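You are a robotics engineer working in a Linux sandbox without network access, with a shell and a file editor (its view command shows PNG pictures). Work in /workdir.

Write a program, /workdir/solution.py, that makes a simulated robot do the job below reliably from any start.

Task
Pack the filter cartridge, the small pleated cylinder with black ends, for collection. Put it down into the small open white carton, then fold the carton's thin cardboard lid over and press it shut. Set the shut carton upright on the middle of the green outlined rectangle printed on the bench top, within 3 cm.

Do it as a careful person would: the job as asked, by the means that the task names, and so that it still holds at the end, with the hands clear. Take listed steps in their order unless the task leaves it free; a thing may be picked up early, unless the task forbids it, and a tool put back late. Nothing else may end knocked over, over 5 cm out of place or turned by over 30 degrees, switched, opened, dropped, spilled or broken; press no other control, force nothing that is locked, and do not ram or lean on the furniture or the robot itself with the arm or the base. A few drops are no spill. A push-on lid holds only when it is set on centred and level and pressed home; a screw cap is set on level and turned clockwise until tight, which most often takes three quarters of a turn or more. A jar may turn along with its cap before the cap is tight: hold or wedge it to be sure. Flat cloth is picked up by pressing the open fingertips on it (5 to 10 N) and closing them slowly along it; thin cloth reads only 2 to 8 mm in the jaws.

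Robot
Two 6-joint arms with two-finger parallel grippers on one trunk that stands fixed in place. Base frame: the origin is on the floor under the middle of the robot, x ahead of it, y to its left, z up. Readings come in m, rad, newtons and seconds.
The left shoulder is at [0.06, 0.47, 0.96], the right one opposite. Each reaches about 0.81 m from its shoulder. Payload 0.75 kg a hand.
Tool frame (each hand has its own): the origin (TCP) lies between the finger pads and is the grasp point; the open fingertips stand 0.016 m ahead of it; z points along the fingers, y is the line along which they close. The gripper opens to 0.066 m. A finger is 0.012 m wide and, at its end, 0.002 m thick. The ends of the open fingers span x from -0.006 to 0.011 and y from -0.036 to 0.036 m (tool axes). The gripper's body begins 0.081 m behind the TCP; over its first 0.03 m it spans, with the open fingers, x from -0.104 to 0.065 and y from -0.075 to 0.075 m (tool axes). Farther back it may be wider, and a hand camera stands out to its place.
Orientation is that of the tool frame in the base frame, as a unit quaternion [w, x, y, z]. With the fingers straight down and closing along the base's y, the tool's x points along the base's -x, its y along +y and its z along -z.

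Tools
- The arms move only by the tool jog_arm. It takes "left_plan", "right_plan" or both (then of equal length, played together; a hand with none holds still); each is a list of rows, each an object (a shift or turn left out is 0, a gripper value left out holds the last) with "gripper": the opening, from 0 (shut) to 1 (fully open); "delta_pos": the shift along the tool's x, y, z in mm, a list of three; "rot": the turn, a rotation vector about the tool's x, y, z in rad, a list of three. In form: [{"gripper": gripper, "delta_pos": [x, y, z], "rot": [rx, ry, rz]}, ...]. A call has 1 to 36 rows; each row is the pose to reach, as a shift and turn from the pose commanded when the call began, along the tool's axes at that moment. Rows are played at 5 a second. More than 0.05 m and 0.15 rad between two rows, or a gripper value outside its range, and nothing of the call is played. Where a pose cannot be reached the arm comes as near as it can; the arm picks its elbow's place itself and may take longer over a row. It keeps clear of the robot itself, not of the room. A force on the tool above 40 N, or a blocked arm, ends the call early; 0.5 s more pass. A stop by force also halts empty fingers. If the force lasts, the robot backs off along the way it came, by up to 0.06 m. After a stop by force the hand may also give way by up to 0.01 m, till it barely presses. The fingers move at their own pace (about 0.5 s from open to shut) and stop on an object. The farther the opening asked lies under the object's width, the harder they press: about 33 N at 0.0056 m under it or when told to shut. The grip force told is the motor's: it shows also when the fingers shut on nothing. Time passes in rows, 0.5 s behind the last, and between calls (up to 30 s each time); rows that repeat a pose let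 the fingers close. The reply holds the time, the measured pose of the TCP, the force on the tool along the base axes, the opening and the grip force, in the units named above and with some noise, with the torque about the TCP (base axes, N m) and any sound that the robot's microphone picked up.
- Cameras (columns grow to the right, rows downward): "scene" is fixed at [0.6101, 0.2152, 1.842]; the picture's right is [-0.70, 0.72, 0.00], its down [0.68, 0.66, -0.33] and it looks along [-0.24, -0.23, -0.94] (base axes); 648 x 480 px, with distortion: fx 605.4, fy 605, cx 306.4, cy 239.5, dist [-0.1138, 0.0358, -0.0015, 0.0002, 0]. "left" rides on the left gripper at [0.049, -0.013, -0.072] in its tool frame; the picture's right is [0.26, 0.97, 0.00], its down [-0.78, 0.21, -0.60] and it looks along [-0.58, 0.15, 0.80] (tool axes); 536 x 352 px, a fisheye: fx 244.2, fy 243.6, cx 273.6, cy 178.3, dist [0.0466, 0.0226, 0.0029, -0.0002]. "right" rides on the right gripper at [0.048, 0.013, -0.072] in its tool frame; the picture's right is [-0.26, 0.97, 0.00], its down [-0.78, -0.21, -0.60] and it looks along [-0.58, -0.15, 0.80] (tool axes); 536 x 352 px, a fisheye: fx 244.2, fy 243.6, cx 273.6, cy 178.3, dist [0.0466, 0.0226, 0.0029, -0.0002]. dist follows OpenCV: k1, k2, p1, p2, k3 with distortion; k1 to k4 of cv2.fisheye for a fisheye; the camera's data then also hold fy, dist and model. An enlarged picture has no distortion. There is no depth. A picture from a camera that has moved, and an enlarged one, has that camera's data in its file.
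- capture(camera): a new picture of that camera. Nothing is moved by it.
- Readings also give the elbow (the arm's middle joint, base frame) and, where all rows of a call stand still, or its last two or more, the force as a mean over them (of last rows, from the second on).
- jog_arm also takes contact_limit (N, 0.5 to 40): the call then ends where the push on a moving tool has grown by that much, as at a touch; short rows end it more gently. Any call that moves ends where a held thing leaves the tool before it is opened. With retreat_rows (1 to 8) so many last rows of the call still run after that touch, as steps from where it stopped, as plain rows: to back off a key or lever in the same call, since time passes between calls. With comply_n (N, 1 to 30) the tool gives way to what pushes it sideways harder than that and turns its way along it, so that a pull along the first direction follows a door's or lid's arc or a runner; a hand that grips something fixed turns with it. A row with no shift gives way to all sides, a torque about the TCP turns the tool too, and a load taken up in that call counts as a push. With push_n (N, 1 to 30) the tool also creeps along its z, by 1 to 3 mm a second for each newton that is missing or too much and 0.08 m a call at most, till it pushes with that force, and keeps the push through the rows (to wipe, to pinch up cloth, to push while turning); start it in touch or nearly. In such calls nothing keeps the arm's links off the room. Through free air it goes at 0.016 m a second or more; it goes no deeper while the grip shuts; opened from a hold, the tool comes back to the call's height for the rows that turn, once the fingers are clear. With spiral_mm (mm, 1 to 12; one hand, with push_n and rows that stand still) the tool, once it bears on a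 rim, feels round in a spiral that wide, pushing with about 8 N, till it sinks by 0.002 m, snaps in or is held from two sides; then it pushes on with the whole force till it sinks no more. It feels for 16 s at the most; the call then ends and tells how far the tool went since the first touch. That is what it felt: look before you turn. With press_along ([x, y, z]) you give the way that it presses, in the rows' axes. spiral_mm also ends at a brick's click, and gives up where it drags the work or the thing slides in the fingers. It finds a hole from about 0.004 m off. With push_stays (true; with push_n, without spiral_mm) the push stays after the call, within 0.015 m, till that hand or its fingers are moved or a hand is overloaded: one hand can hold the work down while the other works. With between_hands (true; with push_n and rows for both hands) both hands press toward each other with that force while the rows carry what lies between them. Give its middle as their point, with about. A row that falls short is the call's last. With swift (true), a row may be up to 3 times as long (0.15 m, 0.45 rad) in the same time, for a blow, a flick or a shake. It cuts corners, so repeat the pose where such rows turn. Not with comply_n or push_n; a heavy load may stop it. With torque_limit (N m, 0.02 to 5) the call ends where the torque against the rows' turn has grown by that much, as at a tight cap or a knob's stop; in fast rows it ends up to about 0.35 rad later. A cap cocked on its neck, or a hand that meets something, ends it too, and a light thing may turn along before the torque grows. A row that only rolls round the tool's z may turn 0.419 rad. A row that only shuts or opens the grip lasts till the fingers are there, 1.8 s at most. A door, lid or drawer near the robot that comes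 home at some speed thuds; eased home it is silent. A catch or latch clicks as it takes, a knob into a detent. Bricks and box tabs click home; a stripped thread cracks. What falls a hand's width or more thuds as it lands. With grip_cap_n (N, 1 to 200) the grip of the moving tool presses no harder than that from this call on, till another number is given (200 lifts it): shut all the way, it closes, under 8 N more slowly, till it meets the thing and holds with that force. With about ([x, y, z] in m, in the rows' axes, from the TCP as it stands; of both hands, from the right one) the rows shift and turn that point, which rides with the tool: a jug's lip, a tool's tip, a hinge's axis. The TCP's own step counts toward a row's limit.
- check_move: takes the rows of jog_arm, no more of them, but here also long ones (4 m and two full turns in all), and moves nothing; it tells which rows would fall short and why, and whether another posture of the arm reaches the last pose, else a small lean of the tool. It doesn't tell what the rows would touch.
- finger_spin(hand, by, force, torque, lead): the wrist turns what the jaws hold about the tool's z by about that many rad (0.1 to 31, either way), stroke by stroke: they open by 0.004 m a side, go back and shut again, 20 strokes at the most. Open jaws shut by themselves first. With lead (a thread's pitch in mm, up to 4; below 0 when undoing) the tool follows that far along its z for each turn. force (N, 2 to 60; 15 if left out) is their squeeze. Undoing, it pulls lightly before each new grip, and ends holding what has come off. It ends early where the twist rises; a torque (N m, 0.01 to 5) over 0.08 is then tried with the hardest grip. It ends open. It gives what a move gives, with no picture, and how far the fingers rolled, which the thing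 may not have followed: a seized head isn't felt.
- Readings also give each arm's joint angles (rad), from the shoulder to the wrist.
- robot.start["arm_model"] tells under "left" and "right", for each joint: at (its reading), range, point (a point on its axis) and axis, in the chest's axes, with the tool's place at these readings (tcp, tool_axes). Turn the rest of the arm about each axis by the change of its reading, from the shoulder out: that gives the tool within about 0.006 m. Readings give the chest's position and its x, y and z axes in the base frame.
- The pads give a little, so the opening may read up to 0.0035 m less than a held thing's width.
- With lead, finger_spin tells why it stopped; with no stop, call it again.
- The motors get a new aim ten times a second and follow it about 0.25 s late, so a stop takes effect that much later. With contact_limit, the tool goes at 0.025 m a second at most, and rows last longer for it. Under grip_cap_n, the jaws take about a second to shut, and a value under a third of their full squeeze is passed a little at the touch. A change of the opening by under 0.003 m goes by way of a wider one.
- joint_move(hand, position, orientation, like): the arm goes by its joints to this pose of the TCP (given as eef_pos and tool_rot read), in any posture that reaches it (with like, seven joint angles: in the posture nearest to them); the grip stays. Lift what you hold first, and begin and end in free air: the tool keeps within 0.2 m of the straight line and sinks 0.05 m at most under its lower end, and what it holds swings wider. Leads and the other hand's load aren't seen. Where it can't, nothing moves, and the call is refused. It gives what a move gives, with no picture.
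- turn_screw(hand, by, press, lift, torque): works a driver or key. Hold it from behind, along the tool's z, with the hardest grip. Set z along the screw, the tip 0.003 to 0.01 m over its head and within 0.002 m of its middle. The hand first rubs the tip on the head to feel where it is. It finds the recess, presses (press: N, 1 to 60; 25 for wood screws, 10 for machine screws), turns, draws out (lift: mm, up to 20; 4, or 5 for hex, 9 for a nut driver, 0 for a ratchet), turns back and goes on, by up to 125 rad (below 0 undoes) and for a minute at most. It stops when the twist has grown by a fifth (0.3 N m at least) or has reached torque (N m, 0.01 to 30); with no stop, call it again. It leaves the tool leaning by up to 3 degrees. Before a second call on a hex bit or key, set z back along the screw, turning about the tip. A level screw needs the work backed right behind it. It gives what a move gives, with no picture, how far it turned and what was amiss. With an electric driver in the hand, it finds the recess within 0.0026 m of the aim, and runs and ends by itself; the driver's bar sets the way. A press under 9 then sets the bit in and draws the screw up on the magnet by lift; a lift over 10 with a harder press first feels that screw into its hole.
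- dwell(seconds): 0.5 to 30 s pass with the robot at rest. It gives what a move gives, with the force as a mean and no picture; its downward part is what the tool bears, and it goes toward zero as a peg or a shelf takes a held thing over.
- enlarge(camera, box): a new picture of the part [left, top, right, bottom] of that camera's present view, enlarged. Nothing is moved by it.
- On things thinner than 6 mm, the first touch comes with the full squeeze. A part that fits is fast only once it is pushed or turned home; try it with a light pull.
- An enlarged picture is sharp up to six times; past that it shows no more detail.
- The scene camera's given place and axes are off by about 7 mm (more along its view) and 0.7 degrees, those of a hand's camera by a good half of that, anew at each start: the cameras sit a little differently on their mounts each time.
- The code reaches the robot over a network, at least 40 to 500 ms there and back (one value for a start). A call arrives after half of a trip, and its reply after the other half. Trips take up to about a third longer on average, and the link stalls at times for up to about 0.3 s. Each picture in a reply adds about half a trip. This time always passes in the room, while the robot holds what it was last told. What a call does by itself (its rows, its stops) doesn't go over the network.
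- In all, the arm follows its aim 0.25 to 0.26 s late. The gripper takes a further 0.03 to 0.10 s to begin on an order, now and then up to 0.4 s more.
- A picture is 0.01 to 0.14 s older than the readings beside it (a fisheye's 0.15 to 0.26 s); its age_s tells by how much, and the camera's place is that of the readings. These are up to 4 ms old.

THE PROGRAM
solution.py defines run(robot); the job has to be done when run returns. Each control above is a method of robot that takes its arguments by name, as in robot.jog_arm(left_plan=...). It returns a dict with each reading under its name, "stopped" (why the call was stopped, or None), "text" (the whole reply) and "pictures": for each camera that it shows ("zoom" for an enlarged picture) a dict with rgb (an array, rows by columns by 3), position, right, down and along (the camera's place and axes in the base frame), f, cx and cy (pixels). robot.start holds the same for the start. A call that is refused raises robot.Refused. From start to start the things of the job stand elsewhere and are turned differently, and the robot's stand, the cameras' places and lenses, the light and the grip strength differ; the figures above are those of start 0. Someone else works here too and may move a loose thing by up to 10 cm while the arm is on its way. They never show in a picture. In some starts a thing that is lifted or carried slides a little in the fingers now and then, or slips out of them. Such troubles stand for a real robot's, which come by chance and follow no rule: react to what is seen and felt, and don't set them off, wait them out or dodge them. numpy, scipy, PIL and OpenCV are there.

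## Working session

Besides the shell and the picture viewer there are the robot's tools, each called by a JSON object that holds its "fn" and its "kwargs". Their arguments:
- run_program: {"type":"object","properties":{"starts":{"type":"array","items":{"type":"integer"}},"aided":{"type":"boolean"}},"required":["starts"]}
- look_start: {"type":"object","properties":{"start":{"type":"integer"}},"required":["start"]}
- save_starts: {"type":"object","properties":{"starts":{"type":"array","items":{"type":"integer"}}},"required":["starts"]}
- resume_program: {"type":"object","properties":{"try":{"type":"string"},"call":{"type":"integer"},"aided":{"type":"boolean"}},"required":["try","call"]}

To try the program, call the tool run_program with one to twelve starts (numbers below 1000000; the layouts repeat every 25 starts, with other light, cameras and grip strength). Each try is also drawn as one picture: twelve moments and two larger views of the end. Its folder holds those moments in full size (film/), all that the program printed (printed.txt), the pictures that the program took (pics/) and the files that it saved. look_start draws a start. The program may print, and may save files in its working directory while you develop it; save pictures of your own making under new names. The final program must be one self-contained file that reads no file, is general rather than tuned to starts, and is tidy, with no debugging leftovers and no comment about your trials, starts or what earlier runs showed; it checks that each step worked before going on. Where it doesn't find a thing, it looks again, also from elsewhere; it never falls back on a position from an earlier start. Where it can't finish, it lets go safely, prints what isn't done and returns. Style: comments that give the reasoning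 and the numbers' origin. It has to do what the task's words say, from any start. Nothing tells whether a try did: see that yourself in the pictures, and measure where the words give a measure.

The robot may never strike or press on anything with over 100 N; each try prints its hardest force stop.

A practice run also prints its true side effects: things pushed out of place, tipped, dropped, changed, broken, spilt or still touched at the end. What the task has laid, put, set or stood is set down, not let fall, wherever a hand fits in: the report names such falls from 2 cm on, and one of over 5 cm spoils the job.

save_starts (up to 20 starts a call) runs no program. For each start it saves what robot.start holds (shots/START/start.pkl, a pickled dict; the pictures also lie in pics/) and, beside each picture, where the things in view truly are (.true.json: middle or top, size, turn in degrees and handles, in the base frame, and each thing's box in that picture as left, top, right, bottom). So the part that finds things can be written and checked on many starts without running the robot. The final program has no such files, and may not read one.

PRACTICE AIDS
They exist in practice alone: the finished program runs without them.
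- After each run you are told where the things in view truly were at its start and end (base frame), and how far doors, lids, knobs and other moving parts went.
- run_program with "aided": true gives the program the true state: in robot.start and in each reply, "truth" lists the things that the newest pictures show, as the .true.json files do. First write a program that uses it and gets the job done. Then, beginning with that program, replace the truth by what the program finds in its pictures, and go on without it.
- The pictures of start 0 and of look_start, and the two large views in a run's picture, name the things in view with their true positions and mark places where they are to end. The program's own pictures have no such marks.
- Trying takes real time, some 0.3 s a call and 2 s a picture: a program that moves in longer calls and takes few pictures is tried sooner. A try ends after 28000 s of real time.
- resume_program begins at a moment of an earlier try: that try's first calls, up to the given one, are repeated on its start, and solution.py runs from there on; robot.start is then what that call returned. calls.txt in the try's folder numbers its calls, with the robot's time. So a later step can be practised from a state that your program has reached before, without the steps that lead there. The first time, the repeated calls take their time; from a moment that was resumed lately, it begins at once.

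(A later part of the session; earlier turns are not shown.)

```bash
cd /workdir/dev && cat p3_scene.py
```

```text
# -------------------------------------------------------------- finding things
# How far a fit may stray in the scene camera: a thing stands level on the bench.
ON_BENCH = ((0.01, 0.01, 0.003), (0.005, 0.005, 0.1))
LID_ANGLES = range(0, 151, 5)                   # degrees
CELL = 0.0025                                   # of the views from straight above


def turns_about_z(degrees):
    return [angle * UP for angle in rad(degrees)]


def share(flags):
    return float(np.mean(flags)) if len(flags) else 0.0


class Carton:
    name, least_match, turns = "carton", 0.42, (-5, 0, 5)
    body = np.array([(-BOX_X, -BOX_Y, 0), (BOX_X, BOX_Y, BOX_H)])

    def __init__(self, T, lid):
        self.pose, self.lid, self.outline = T, lid, carton_outline(lid)
        parts = [apply(T @ frame, box_points(-half, half, 0.008)) for frame, half in carton_boxes(lid)]
        self.points = np.vstack(parts[1:])
        self.convex_parts = [np.vstack(parts[:5]), np.vstack(parts[5:])]

    def distance(self, points):
        """From the body to points in its own frame."""
        return box_distance(points, *self.body)

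    def contains(self, point):
        return self.distance(apply(inverse(self.pose), point)) < 0.005


class Cartridge:
    name, least_match, turns = "cartridge", 0.4, (0,)
    body = np.array([(-CART_R, -CART_R, -CART_HALF), (CART_R, CART_R, CART_HALF + SPIGOT_H)])

    def __init__(self, T):
        self.pose, self.outline, self.standing = T, cartridge_outline, lean(T) < 0.7
        rims = [ring(CART_R, z) for z in np.linspace(-CART_HALF, CART_HALF, 5)]
        self.points = apply(T, np.vstack(rims + [ring(SPIGOT_R, CART_HALF + SPIGOT_H, 6)]))
        self.convex_parts = [self.points]

    def distance(self, points):
        return np.maximum(box_distance(points, *self.body), np.linalg.norm(points[..., :2], axis=-1) - CART_R)


def mouth_points(T):
    """A lattice over the opening of a carton, just within its rim."""
    return apply(T, box_points((-0.041, -0.026, BOX_H), (0.041, 0.026, BOX_H), 0.004))


def looks_like_carton(picture, T):
    """0 to 1: colourless, and mostly not black, though the inside is in deep shade."""
    points = mouth_points(T)
    pale = (picture.read(picture.tint, points) < 0.22) & (picture.read(picture.level, points) > 0.2)
    return min(1.0, share(pale) / 0.6)


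def looks_like_cartridge(picture, T):
    """0 to 1: black caps, pleats that are not, and bench on at least some sides."""
    eye = apply(inverse(T), picture.eye)
    slant = abs(unit(eye)[2])
    facing = ring(CART_R, 0, 32)
    facing = facing[unit(facing) @ unit(eye * [1, 1, 0]) > 0.6]
    if slant > 0.35:
        caps = ring(0.7 * CART_R, np.sign(eye[2]) * CART_HALF)
    else:
        caps = np.vstack([facing + side * (CART_HALF - CAP / 2) * UP for side in (-1, 1)])
    black = share(np.clip((0.7 - picture.read(picture.level, apply(T, caps))) / 0.2, 0, 1))
    pleats = share(picture.read(picture.tint, apply(T, facing)) > 0.12) if slant < 0.6 else 1.0
    around = T[:3, 3] + ring(0.042, 0)
    bench = share((picture.read(picture.level, around) > 0.55) & (picture.read(picture.tint, around) < 0.22))
    return black * min(1.0, pleats / 0.4) * min(1.0, bench / 0.35)


def sweep(picture, outline, looks_right, T, turns):
    """Places for a thing, posed like T, all over the bench: (score, pose), the best first."""
    tile, fits = 0.04, []
    for x in np.arange(WORK_X[0] + tile, WORK_X[1], 2 * tile):
        for y in np.arange(WORK_Y[0] + tile, WORK_Y[1], 2 * tile):
            middle = pose(T[:3, :3], [x, y, T[2, 3]])
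            if not picture.shows(picture.project(middle[:3, 3] + ring(tile, 0, 4))).any():
                continue
            for guess in search(picture, outline, middle, (tile, tile, 0), turns, count=2, step=0.004):
                if looks_right(picture, guess) > 0.2:
                    score, fit = best_fit(picture, outline, [guess], *ON_BENCH)
                    fits.append((score * looks_right(picture, fit), fit))
    distinct = []
    for score, fit in sorted(fits, key=lambda entry: -entry[0]):
        if all(gap(fit, other)[0] > 0.03 for _, other in distinct):
            distinct.append((score, fit))
    return distinct


def evidence(picture, outline, T):
    """Like match, but summed, so that outlines of different lengths can be compared.
    A line laid at random scores about 0.2."""
    return (match(picture, outline, T) - 0.2) * place_outline(picture, outline, T)[3].sum()


def fit_lid(picture, poses, lids, leeway):
    """Of these carton poses and lid angles the pair that explains most, as (match, Carton)."""
    def explains(option):
        return evidence(picture, carton_outline(option[1]), option[0])
    options = sorted(((T, lid) for T in poses for lid in lids), key=explains)[-4:]
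    T, lid = max(((refine(picture, carton_outline(lid), T, *leeway), lid) for T, lid in options), key=explains)
    return match(picture, carton_outline(lid), T), Carton(T, lid)


def fit_carton(view, guess):
    """The carton near a guess, either way round and with its lid at any angle.

    The open lid looks much like a shut carton, so the search reaches a lid's length."""
    picture = view.close_up(guess[:3, 3] + ring(0.11, BOX_H), 0.03)
    body = carton_outline(None)
    guesses = search(picture, body, guess, (0.07, 0.07, 0), turns_about_z([-10, -5, 0, 5, 10]), count=5, step=0.002)
    poses = [refine(picture, body, T, *ON_BENCH) @ pose(rot_z(turn), 0) for T in guesses for turn in (0, np.pi)]
    score, carton = fit_lid(picture, poses, LID_ANGLES, ON_BENCH)
    T = carton_at(carton.pose[:2, 3], bearing(carton.pose[:3, 0]))
    return score * looks_like_carton(picture, T), Carton(T, carton.lid)


def fit_cartridge(picture, middle, span, floor):
    """The cartridge, standing or lying, near a point: (match, Cartridge)."""
    guesses = search(picture, cartridge_outline, standing_at(middle, floor), (span, span, 0), [0 * UP],
                     count=4, step=0.002)
    for turns in (np.arange(0, 180, 12), np.arange(180, 360, 12)):
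        guesses += search(picture, cartridge_outline, lying_at(middle, 0, floor), (span, span, 0),
                          turns_about_z(turns), count=3, step=0.002)
    score, T = best_fit(picture, cartridge_outline, guesses, *ON_BENCH)
    upright = lean(T) < 0.7
    return score, Cartridge(standing_at(T[:2, 3], floor) if upright else lying_at(T[:2, 3], bearing(T[:3, 2]), floor))


def best_of(fits, sure, least):
    """The first fit that leaves no doubt, else the best one if it will do, else None."""
    best = (least, None)
    for fit in fits:
        best = max(best, fit, key=lambda entry: entry[0])
        if best[0] > sure:
            break
    return best[1]


def find_carton(view, expected):
    """True fits score 0.6 and more; corners of other things up to 0.45."""
    def fits():
        if expected is not None:
            yield fit_carton(view, expected)
        for _, guess in sweep(view.whole, carton_outline(None), looks_like_carton, carton_at((0, 0), 0),
                              turns_about_z(np.arange(0, 180, 9)))[:4]:
            yield fit_carton(view, guess)
    return best_of(fits(), 0.58, 0.47)


def find_inside(view, carton):
    """The cartridge in the open carton, by the edges that show through its mouth."""
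    picture = view.close_up(mouth_points(carton.pose), 0.01)
    picture.keep_only(mouth_points(carton.pose))
    score, cartridge = fit_cartridge(picture, carton.pose[:2, 3], 0.026, BENCH_Z + FLOOR)
    return cartridge if score > 0.33 else None


def find_cartridge(view, carton, expected):
    """The cartridge on the bench.  True fits score 0.5 and more; others up to 0.35."""
    def fit(guess):
        picture = view.close_up(guess[:3, 3] + ring(0.03, 0), 0.03)
        for corners in carton.convex_parts:
            if np.linalg.norm(corners.mean(axis=0) - picture.eye) < np.linalg.norm(guess[:3, 3] - picture.eye):
                picture.block(corners, 3)
        score, cartridge = fit_cartridge(picture, guess[:2, 3], 0.016, BENCH_Z)
        return score * looks_like_cartridge(picture, cartridge.pose), cartridge

    def fits():
        if expected is not None:
            yield fit(expected)
        for T, turns in ((standing_at((0, 0)), [0]), (lying_at((0, 0), 0), np.arange(0, 180, 15))):
            for _, guess in sweep(view.whole, cartridge_outline, looks_like_cartridge, T, turns_about_z(turns))[:3]:
                if not carton.contains(guess[:3, 3]):
                    yield fit(guess)
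    return best_of(fits(), 0.52, 0.42)


def find_mark(picture):
    """The green rectangle as (score, pose): thin green lines with bench on both sides."""
    red, green, blue = np.moveaxis(picture.rgb, 2, 0)
    greenness = cv2.GaussianBlur((2 * green - red - blue) / (red + green + blue + 30), (0, 0), 0.7)
    grid = bench_grid(CELL)
    pixels = picture.project(grid)
    lines = cv2.morphologyEx(picture.sample(greenness, pixels), cv2.MORPH_TOPHAT, np.ones((5, 5)))
    lines = cv2.GaussianBlur(np.minimum(lines / 0.03, 1), (0, 0), 1.0)
    pale = (picture.sample(picture.tint, pixels) < 0.2) & (picture.sample(picture.level, pixels) > 0.5)
    pale = cv2.blur(pale.astype(np.float32), (55, 55))
    border = along_lines(rectangle(*(np.array(MARK_SIZE) / 2 - 0.002), 0), CELL)[0]
    found = []
    for yaw in rad(np.arange(0, 180, 2)):
        rows, columns = np.round(border @ rot_z(yaw).T / CELL + 60).astype(int).T[:2]
        stencil = np.zeros((121, 121), np.float32)
        np.add.at(stencil, (rows, columns), 1 / len(border))
        scores = pale * cv2.filter2D(lines, -1, stencil, borderType=cv2.BORDER_CONSTANT)
        found.append((scores.max(), pose(rot_z(yaw), grid.reshape(-1, 3)[scores.argmax()])))
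    guess = max(found, key=lambda entry: entry[0])[1]
    return best_fit(picture, mark_outline, [guess], *ON_BENCH)


class Bench:
    """A map of the bench top: how far each spot is from its edge and from other things.

    The rectangle is printed in the bench's near right corner, so its own borders
    are taken as the edge."""

    def __init__(self, picture, mark, things):
        grid = bench_grid(CELL)
        pixels = picture.project(grid)
        level, tint = picture.sample(picture.level, pixels), picture.sample(picture.tint, pixels)
        # Bare bench is bench-coloured and smooth; the shadows on it are soft.
        rough = cv2.morphologyEx(cv2.GaussianBlur(level, (0, 0), 0.7), cv2.MORPH_GRADIENT, np.ones((3, 3)))
        taken = (level < 0.45) | (tint > 0.2) | (rough > 0.065)
        # The print is flat, and carton and cartridge are known in 3D: none goes on the map.
        known = np.zeros(picture.level.shape, np.float32)
        print_corners = apply(mark, [corner for corner, _ in rectangle(*np.array(MARK_SIZE) / 2, 0)])
        for corners in (print_corners, *(thing.points for thing in things)):
            cv2.fillConvexPoly(known, cv2.convexHull(picture.project(corners).astype(np.int32)), 1)
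        known = cv2.dilate(picture.sample(known, pixels), np.ones((13, 13))) > 0
        self.to_edge = np.min(grid[..., :2] - print_corners[:, :2].min(axis=0), axis=2)
        taken = (np.where(known, tint > 0.5, taken) & (self.to_edge > 0)).astype(np.uint8)
        taken = cv2.morphologyEx(taken, cv2.MORPH_CLOSE, np.ones((5, 5)))
        taken = cv2.morphologyEx(taken, cv2.MORPH_OPEN, np.ones((9, 9)))
        self.to_things = CELL * cv2.distanceTransform(1 - taken, cv2.DIST_L2, 5)

    @staticmethod
    def at(table, points):
        cells = np.round((points[..., :2] - [WORK_X[0], WORK_Y[0]]) / CELL).astype(int)
        rows, columns = np.moveaxis(np.clip(cells, 0, np.subtract(table.shape, 1)), -1, 0)
        return table[rows, columns]

    def spots(self, room):
        """Places for a thing that needs this much room around its middle."""
        grid = bench_grid(0.02).reshape(-1, 3)
        return grid[(self.at(self.to_edge, grid) > room - 0.02) & (self.at(self.to_things, grid) > room)]
```

```bash
cd /workdir/dev && cat p4_arm.py p5_plan.py
```

```text
# -------------------------------------------------------------------- the arms
class Arm:
    """One arm, steered in the frame of the scene camera's findings.

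    The true tool pose is the one read, turned by twist about the TCP and moved by
    shift; both are renewed whenever the hand's camera sees a known thing."""

    # A joint comes to rest SAG below its command and FRICTION short of it (rad),
    # as measured on free moves.  The commands allow for both.
    SAG = np.array([0, 20, 4, 0, 6, 0]) / 1000
    FRICTION = np.array([3.5, 17, 10, 5, 4, 5]) / 1000

    def __init__(self, robot, hand):
        self.robot, self.hand = robot, hand
        self.twist, self.shift = np.eye(3), np.zeros(3)
        self.lens, self.lens_match = np.eye(4), 0.0     # where the camera truly sits on the hand
        self.sag, self.way = self.SAG, np.zeros(6)      # way: each joint's last direction
        self.hold = None                                # set while the fingers are at a thing
        self.trail = []                                 # the way it has come with a load
        self.clicked = self.parked = self.low = False
        self.note(robot.start)
        self.aim, self.command = self.q, self.reading

    def note(self, reply):
        angles = np.array(reply[f"{self.hand}_joint angles"])[[0, 1, 3, 4, 5, 6]] * MIRROR[self.hand]
        self.reading = pose(forward(self.hand, angles)[:3, :3], reply[f"{self.hand}_eef_pos"])
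        self.q, self.opening = joints_for(self.hand, self.reading), reply[f"{self.hand}_opening"]
        self.clicked |= any(line.startswith("heard") and "click" in line for line in reply["text"].splitlines())
        if reply["stopped"]:
            self.aim, self.way = self.q, np.zeros(6)
            self.command = forward(self.hand, self.compensated())
            raise Retry(f"the {self.hand} arm was stopped: {reply['stopped']}")

    def to_world(self, T):
        return pose(self.twist @ T[:3, :3], T[:3, 3] + self.shift)

    def from_world(self, T):
        return pose(self.twist.T @ T[:3, :3], T[:3, 3] - self.shift)

    @property
    def pose(self):
        return self.to_world(self.reading)

    @property
    def goal(self):
        return self.to_world(forward(self.hand, self.aim))

    def compensated(self):
        return self.aim - self.sag + self.FRICTION * self.way

    def play(self, commands, gripper=None, **options):
        """Send tool poses as rows, filled in to keep within a row's and a call's limits."""
        commands = between([self.command, *commands], 0.04, 0.13)
        for first in range(0, len(commands), 36):
            part = commands[first:first + 36]
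            rows = [{"delta_pos": (1000 * step[:3, 3]).tolist(), "rot": vector_of(step[:3, :3]).tolist()}
                    for step in inverse(self.command) @ part]
            if gripper is not None:
                rows[0]["gripper"] = gripper
            reply = self.robot.jog_arm(**{f"{self.hand}_plan": rows}, **options)
            self.command = part[-1]
            self.note(reply)

    def follow(self, angles):
        commands = []
        for q in angles:
            self.way, self.aim = np.clip(self.way + (q - self.aim) / 0.002, -1, 1), q
            commands.append(forward(self.hand, self.compensated()))
        if self.trail:
            self.trail.extend(angles)
        self.play(commands)

    def go(self, *poses, step=0.015):
        """Through these poses in straight lines, by this step every 0.2 s."""
        angles = joints_for(self.hand, between([forward(self.hand, self.aim), *map(self.from_world, poses)],
                                               step, 0.1))
        if np.abs(np.diff([self.aim, *angles], axis=0)).max() > 1.5:
            raise Retry(f"the {self.hand} wrist would have to flip on the way")
        self.follow(angles)

    def settle(self, tolerance=0.002):
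        """In free air: work off what is left between aim and reading."""
        for _ in range(3):
            if gap(self.pose, self.goal)[0] < tolerance:
                return
            error, before = self.aim - self.q, self.compensated()
            off = np.abs(error) > np.array([1.2, 1.5, 2, 5, 4, 8]) / 1000
            short = off & (error * self.way > 0)
            # A joint that fell short is asked for more; one that overshot is eased back.
            self.sag = self.sag - 0.6 * error * short
            self.way = np.where(off, np.sign(error) * np.where(short, 1, 0.8), self.way)
            self.play([forward(self.hand, before + part * (self.compensated() - before)) for part in (0.5, 0.8, 1)])

    def grip(self, opening, force=25):
        self.play([self.command] * 2, gripper=min(1.0, opening / MAX_OPENING), grip_cap_n=force)

    def swing(self, q):
        """A long move by the joints, high above the bench."""
        before = self.aim, self.way, self.sag
        self.aim, self.way, self.sag = q, np.sign(q - self.q), self.SAG
        angles = self.compensated()
        T = forward(self.hand, angles)
        x, y, z, w = Rotation.from_matrix(T[:3, :3]).as_quat()
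        try:
            reply = self.robot.joint_move(hand=self.hand, position=T[:3, 3].tolist(), orientation=[w, x, y, z],
                                          like=np.insert(angles * MIRROR[self.hand], 2, 0).tolist())
        except self.robot.Refused as refusal:
            self.aim, self.way, self.sag = before
            raise Retry(f"the {self.hand} arm cannot swing there: {refusal}") from refusal
        self.command = T
        self.note(reply)

    def come_to(self, T):
        """From the parking place to a pose over the bench, by way of one well above it."""
        q = joints_for(self.hand, self.from_world(T))
        self.parked = False
        self.swing(raised(q))
        self.low = True
        self.follow(np.linspace(raised(q), q, 7)[1:])

    def rise(self):
        if self.low:
            self.follow(np.linspace(self.aim, raised(self.aim), 7)[1:])
            self.low = False

    def holding(self):
        """Whether the jaws stand at the thing's width, less what the pads give."""
        return max(self.hold.width - 0.0055, 0.0008) < self.opening < self.hold.width + 0.0025

    def let_go(self):
        """Open and back out.  A load that is still aloft first goes back to where it came from."""
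        trail, self.trail = np.array(self.trail), []
        if len(trail):
            self.note(self.robot.dwell(seconds=1.0))
            if self.holding():
                self.follow(trail[np.abs(trail - self.q).sum(axis=1).argmin()::-1])
        self.grip(self.hold.opening)
        hold, self.hold = self.hold, None
        self.go(hold.clear_of(self.goal), step=0.008)

    def park(self):
        """Wait, empty and open, straight ahead of the shoulder and out of the view."""
        if self.hold is not None:
            self.let_go()
        self.rise()
        if not self.parked:
            self.swing(joints_for(self.hand, pose(tool_axes(0, 0), SHOULDER[self.hand] + [0.24, 0, 0.2])))
            self.parked, self.twist = True, np.eye(3)
        if self.opening < MAX_OPENING - 0.002:
            self.grip(MAX_OPENING)

    def convex_parts(self):
        """The outer half of each finger, as the cameras see it."""
        return [apply(self.pose, finger_corners(side, self.opening, sections))
                for side in (-1, 1) for sections in (FINGER[2:], FINGER[1:3])]

    def view(self):
        """A picture from the hand's camera, once the arm is at rest."""
        self.note(self.robot.dwell(seconds=0.5))
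        if self.lens_match < 0.6 and self.opening > MAX_OPENING - 0.002:
            self.find_lens()
        return View(self.robot, self.hand, self.pose @ self.lens @ inverse(self.reading), self.convex_parts())

    def find_lens(self):
        """The camera sits some millimetres off its given place; the fingertips tell how."""
        picture = View(self.robot, self.hand).whole
        guesses = search(picture, fingers_outline, self.reading, (0.013,) * 3, [0 * UP], count=6, step=0.0012)
        score, fingers = best_fit(picture, fingers_outline, guesses, 0.003, rad(0.3))
        if score > max(self.lens_match, 0.48):
            self.lens, self.lens_match = inverse(fingers) @ self.reading, score

    def aim_at(self, thing, span, view=None):
        """Find a thing within span of its place with the hand's camera, and so the hand itself."""
        picture = (view or self.view()).close_up(thing.points, span)
        turns = turns_about_z(thing.turns if span > 0.015 else [0])
        # The height is the surest part: the bench's is known, and the readings' is good to 0.005.
        leeway = ((span / 2, span / 2, 0.005), rad(3 if span > 0.015 else 2))
        guesses = search(picture, thing.outline, thing.pose, (span, span, 0.01), turns, step=span / 10)
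        score, found = best_fit(picture, thing.outline, guesses, *leeway, thing.pose)
        true = thing.pose @ inverse(found) @ self.pose
        distance, angle = gap(true, self.reading)
        # Scene camera and readings together are off by 0.03 m and 6 degrees at most.
        if score < thing.least_match or distance > 0.04 or angle > rad(9):
            raise Retry(f"the {self.hand} hand does not find the {thing.name} where it was")
        self.twist, self.shift = true[:3, :3] @ self.reading[:3, :3].T, true[:3, 3] - self.reading[:3, 3]


# -------------------------------------------------------------------- planning
THINGS_HEIGHT = 0.055           # taken for all that is on the bench map: the trays are 0.05
MARGIN = 0.012                  # kept from other things wherever it can be
LOW, HIGH = 0.016, 0.076        # carrying heights: just off the bench, and over a carton's rim
YAWS = rad(np.arange(0, 360, 15))
NO_POINTS = np.empty((0, 3))


class Hold:
    """One way for a hand to take a thing: the tool's pose and the way in and out."""

    def __init__(self, hand, heading, tilt, tips, opening, width, back=0.0, up=0.03, cost=0.0):
        self.hand, self.opening, self.width, self.back, self.up, self.cost = hand, opening, width, back, up, cost
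        self.pose = tips_at(tool_axes(heading, tilt), tips)
        self.near = self.clear_of(self.pose)
        # The first look is taken from farther off and steeply enough to see the thing's top.
        axes = tool_axes(heading, np.clip(tilt, -rad(35), rad(35)))
        self.look = drawn_in(hand, tips_at(axes, [*tips[:2], BENCH_Z + 0.03] - 0.125 * axes[:, 2]))

    def clear_of(self, T):
        """The pose from which the fingers go in to T, and to which they come out."""
        return shifted(T, self.up * UP - self.back * unit(T[:3, 2] * [1, 1, 0]))

    def resembles(self, other):
        distance, angle = gap(self.pose, other.pose)
        return self.hand == other.hand and distance < 0.02 and angle < 0.45


def clamps(hand, T):
    """Across the carton's width from one end, flat enough to pass under the open lid."""
    return [Hold(hand, bearing(T[:3, 0]) + turn, rad(58), apply(T, [-0.024 * np.cos(turn), 0, 0.03]),
                 MAX_OPENING, 2 * BOX_Y, back=0.033, up=0.006, cost=0.4) for turn in (0, np.pi)]


def carton_holds(hand, carton):
    T, yaw = carton.pose, bearing(carton.pose[:3, 0])
    holds = clamps(hand, T)
    for turn in (0, np.pi):
        for tilt in rad([-45, -30, -15, 0, 15, 30, 45]):
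            if carton.lid < 30:
                holds.append(Hold(hand, yaw + turn, tilt, apply(T, [0, 0, 0.034]), MAX_OPENING, 2 * BOX_Y, up=0.04))
                continue
            # The open carton is pinched by its front wall or an end wall, 0.017 below the rim.
            walls = [(0, x, -BOX_Y + WALL / 2) for x in (0, -0.012, 0.012, -0.026, 0.026)]
            walls += [(np.pi / 2, end * (BOX_X - WALL / 2), y) for end in (-1, 1) for y in (0, -0.008, 0.008)]
            holds += [Hold(hand, yaw + turn + along, tilt, apply(T, [x, y, 0.044]), 0.024, WALL, up=0.032,
                           cost=4 * np.hypot(x, y) + 0.15 * abs(tilt)) for along, x, y in walls]
    return holds


def cartridge_holds(hand, cartridge):
    T = cartridge.pose
    if cartridge.standing:
        # By its upper half, so that the fingers' thin ends are all that enters the carton.
        return [Hold(hand, heading, tilt, T[:3, 3] + 0.0205 * UP + tool_axes(heading, tilt) @ [-0.003, 0, TIP],
                     MAX_OPENING, 2 * CART_R, up=0.038, cost=0.2 * abs(tilt))
                for heading in YAWS for tilt in rad([-45, -30, -15, -8, 0, 10, 20, 30, 45])]
    # Taken aslant, a lying cartridge can be turned upright by tilting the other way.
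    return [Hold(hand, bearing(T[:3, 2]) + turn, tilt, T[:3, 3] + tool_axes(bearing(T[:3, 2]) + turn, tilt)[:, 2] * 0.008,
                 MAX_OPENING, 2 * CART_R, up=0.04)
            for turn in (0, np.pi) for tilt in rad([-55, -45, -35, -15, 0, 15, 35, 45, 55])]


def standing_on(spots):
    return np.array([pose(rot_z(yaw), spot + CART_HALF * UP) for spot in spots for yaw in YAWS]).reshape(-1, 4, 4)


def in_tool_frames(poses, points):
    return (points - poses[:, None, :3, 3]) @ poses[:, :3, :3]


def from_frames(poses, points):
    return points @ np.swapaxes(poses[:, :3, :3], 1, 2) + poses[:, None, :3, 3]


def room_from(points, poses, opening):
    """The least distance between these points and a hand at any of these poses."""
    return distance_to_hand(in_tool_frames(np.array(poses), points), opening).min(initial=1.0)


def room_over(bench, points):
    return np.maximum(points[..., 2] - BENCH_Z - THINGS_HEIGHT, bench.at(bench.to_things, points) - 0.003).min()


def hand_room(bench, others, poses, opening):
    """The room that a hand has at these poses: from the map, from other points, from the bench."""
    points = from_frames(np.array(poses), hand_points(opening))
    if points[..., 2].min() < BENCH_Z + 0.005:
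        return -1.0
    return min(room_over(bench, points), room_from(others, poses, opening))


def load_room(bench, others, poses, thing):
    """The same for a carried thing at these poses of its own."""
    return min(room_over(bench, from_frames(poses, box_points(*thing.body, 0.03))),
               thing.distance(in_tool_frames(poses, others)).min(initial=1.0))


def unbroken(hand, poses):
    """Whether the arm can run through these closely spaced poses."""
    return np.isfinite(strain(hand, poses)).all() and np.abs(np.diff(joints_for(hand, poses), axis=0)).max() < 0.9


def usable(holds, bench, own, others):
    """The holds that the arms reach without touching anything, with strain added to their cost."""
    kept = []
    for hold in holds:
        effort = strain(hold.hand, np.array([hold.pose, hold.near])).max()
        if np.isinf(effort):
            continue
        approach = between([hold.look, hold.look, hold.near], 0.03, 0.2)
        entry = between([hold.near, hold.near, hold.pose], 0.012, 0.2)
        if not unbroken(hold.hand, approach) or room_from(own, entry, hold.opening) < 0.0015:
            continue
        # Before the first look the hand may be 0.02 m off, so it needs more room there.
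        room = min(hand_room(bench, others, entry, hold.opening),
                   hand_room(bench, np.vstack([own, others]), approach[:1], MAX_OPENING) - 0.012,
                   hand_room(bench, others, approach, hold.opening))
        if room > 0.002 and room_from(own, approach, hold.opening) > 0.0015:
            hold.cost += effort + max(0, 1 - room / (1.5 * MARGIN))
            kept.append(hold)
    return kept


def detours(a, b, around):
    """Level ways from a to b as two waypoints each: straight, then round a thing, the shortest first."""
    yield (a + b) / 2, (a + b) / 2
    yield b, b
    if around is not None:
        inner, outer = (around * [1, 1, 0] + ring(radius, a[2], 12) for radius in (0.11, 0.15))
        for ways in (zip(inner, inner), [(outer[(i + k) % 12], inner[i]) for i in range(12) for k in (-2, 2)]):
            yield from sorted(ways, key=lambda way: np.linalg.norm(np.diff([a, *way, b], axis=0), axis=1).sum())[:8]


def routes(start, goal, heights, around):
    """Ways to carry a thing from one pose to another, as closely spaced poses of the thing.

    It is lifted to the first height and rises to the second at the last waypoint.  On the
    way it is turned about the vertical, either way round, and about its own y to stand it up."""
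    turn = wrap(bearing(goal[:3, 1]) - bearing(start[:3, 1]))
    tip = vector_of(start[:3, :3].T @ rot_z(-turn) @ goal[:3, :3])
    a, b = start[:3, 3], goal[:3, 3]
    low, high = np.outer(heights, UP)
    for first, last in detours(a, b, around):
        places = np.array([a + low, first + low, last + low, last + high, b + high])
        turned = np.array([0, 0, 0, 0, 1] if first is b else [0, 0.5, 0.75, 0.75, 1])
        for spin in (turn, turn - np.copysign(2 * np.pi, turn)):
            marks = np.cumsum([0, *np.maximum(np.linalg.norm(np.diff(places, axis=0), axis=1) / 0.02,
                                              np.diff(turned) * (abs(spin) + np.linalg.norm(tip)) / 0.2) + 1e-6])
            at = np.union1d(marks, np.arange(0, marks[-1]))
            chain = np.array([np.interp(at, marks, column) for column in (*places.T, turned)]).T
            yield np.array([pose(rot_z(part * spin) @ start[:3, :3] @ rot_of(part * tip), place)
                            for *place, part in chain])


def plan_carry(bench, thing, holds, goals, costs, other, height, into=False):
    """The cheapest (hold, route, goal) that takes a thing to one of these goals, or None.

    With into, the goals lie within the other thing, which is the carton."""
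    if not holds or not len(goals):
        return None
    others = NO_POINTS if other is None else other.points
    around = None if other is None else other.pose[:3, 3]
    heights = (height, HIGH if into else height)
    grips = [inverse(thing.pose) @ hold.pose for hold in holds]
    lifted = goals + pose(np.eye(3), max(heights[1], 0.035) * UP) - np.eye(4)
    table = []
    for hold, grip in zip(holds, grips):
        roll = np.abs(joints_for(hold.hand, goals @ grip) - joints_for(hold.hand, hold.pose))[:, 3:].sum(axis=1)
        table.append(costs + hold.cost + 0.08 * roll
                     + np.maximum(strain(hold.hand, goals @ grip), strain(hold.hand, lifted @ grip)))
    table, pairs = np.array(table), []
    for h, g in zip(*np.unravel_index(np.argsort(table, axis=None), table.shape)):
        if np.isinf(table[h, g]) or len(pairs) == 400:
            break
        hold, end = holds[h], goals[g] @ grips[h]
        leaving = [end, shifted(end, 0.06 * UP) if into else hold.clear_of(end)]
        if hand_room(bench, others, leaving, RELEASE if into else hold.opening) > (0.003 if into else MARGIN):
            pairs.append((hold, grips[h], goals[g]))
    # The best pairs are much alike, so a spread of the later ones is tried too.
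    for hold, grip, goal in pairs[:12] + pairs[12::1 + len(pairs) // 25]:
        # A thing that stands close to another may leave with no more room than it has.
        start = shifted(thing.pose, height * UP)[None]
        least = min(MARGIN, load_room(bench, others, start, thing), hand_room(bench, others, start @ grip, hold.width))
        for route in routes(thing.pose, goal, heights, around):
            if (load_room(bench, others, route, thing) > least - 0.001 and unbroken(hold.hand, route @ grip)
                    and hand_room(bench, others, route @ grip, hold.width) > least - 0.001):
                return hold, route, goal
    return None


# ------------------------------------------------------ where the carton should stand
RELEASE = 0.044                 # opening that frees the cartridge and still fits in the carton
FOLD_STYLES = ((-112, 45), (-125, 45), (-100, 45), (-112, 55), (-125, 55))


def fold_pose(style, lid, off=0.0):
    """The shut left fingers on the lid's outside, 0.05 from the hinge, in the carton frame.

    Wide open, the lid's edge rides on the fingers' flank, so the tips keep farther off."""
    off += np.interp(lid, [0, 50, 90, 130, 150], [0.003, 0.004, 0.005, 0.012, 0.015])
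    return tips_at(tool_axes(*rad(style)), apply(lid_frame(lid), [0.003, -0.05, off]))


def fold_path(style, lid):
    """Poses in the carton frame: to look from, 0.03 short of the lid, and along its arc."""
    lid = max(lid, 45)
    short = shifted(fold_pose(style, lid), 0.03 * lid_frame(min(lid, 90))[:3, 2])
    arc = [fold_pose(style, angle) for angle in np.linspace(lid, 0, 1 + int(lid / 6))]
    return np.array([shifted(short, -0.06 * short[:3, 2]), short, *arc])


def plan_fold(bench, carton, clamp):
    """The left hand's best path for shutting the carton in this clamp, as (cost, path)."""
    holder = apply(clamp.pose, hand_points(clamp.width))
    options = [(np.inf, None)]
    for rank, style in enumerate(FOLD_STYLES):
        path = carton.pose @ fold_path(style, carton.lid)
        if unbroken("left", path) and hand_room(bench, holder, path, 0) > MARGIN:
            options.append((clamp.cost + strain("left", path).max() + 0.1 * rank, path))
    return min(options, key=lambda option: option[0])


def fold_costs(bench, poses, lid):
    """How well each of these carton poses would suit the folding."""
    clamp = clamps("right", np.eye(4))[0]
    right = np.max([strain("right", poses @ T) for T in (clamp.pose, clamp.near)], axis=0)
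    left = np.min([np.max([strain("left", poses @ T) for T in fold_path(style, lid)[[0, 1, 5, -1]]], axis=0)
                   for style in FOLD_STYLES[:2]], axis=0)
    # The right hand's camera hangs low behind the clamped end.
    behind = bench.at(bench.to_things, from_frames(poses, np.array([[-0.09, 0, 0], [-0.15, 0, 0]]))).min(axis=1)
    return np.where(behind > 0.05, right + left, np.inf)


def pack_costs(poses, lid, cartridge, holds):
    """The same for putting the cartridge in, with one of these holds on it."""
    inside = Carton(np.eye(4), lid).points
    costs, cheapest = np.full(len(poses), np.inf), {}
    for hold in sorted(holds, key=lambda hold: -hold.cost):
        cheapest[hold.hand, round(hold.pose[2, 0], 2)] = hold
    for hold in cheapest.values():
        grip = pose(rot_z(-bearing(hold.pose[:3, 1])), 0) @ shifted(hold.pose, -cartridge.pose[:3, 3])
        for yaw in YAWS:
            put = pose(rot_z(yaw), (FLOOR + CART_HALF) * UP) @ grip
            if room_from(inside, [put, shifted(put, 0.06 * UP)], RELEASE) > 0.004:
                costs = np.minimum(costs, hold.cost + strain(hold.hand, poses @ shifted(put, HIGH * UP)))
    # The way in is long if the lid stands between.
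    costs += 1.5 * np.maximum(np.sum(unit(cartridge.pose[:3, 3] - poses[:, :3, 3]) * poses[:, :3, 1], axis=1) - 0.3, 0)
    # Carton and lid must leave the hand room to fetch the cartridge.
    apart = np.linalg.norm(from_frames(poses, np.array([[0, 0, 0], [0, 0.04, 0]]))[..., :2]
                           - cartridge.pose[:2, 3], axis=2).min(axis=1)
    return np.where(apart > 0.11, costs + 10 * np.maximum(0.14 - apart, 0), np.inf)
```

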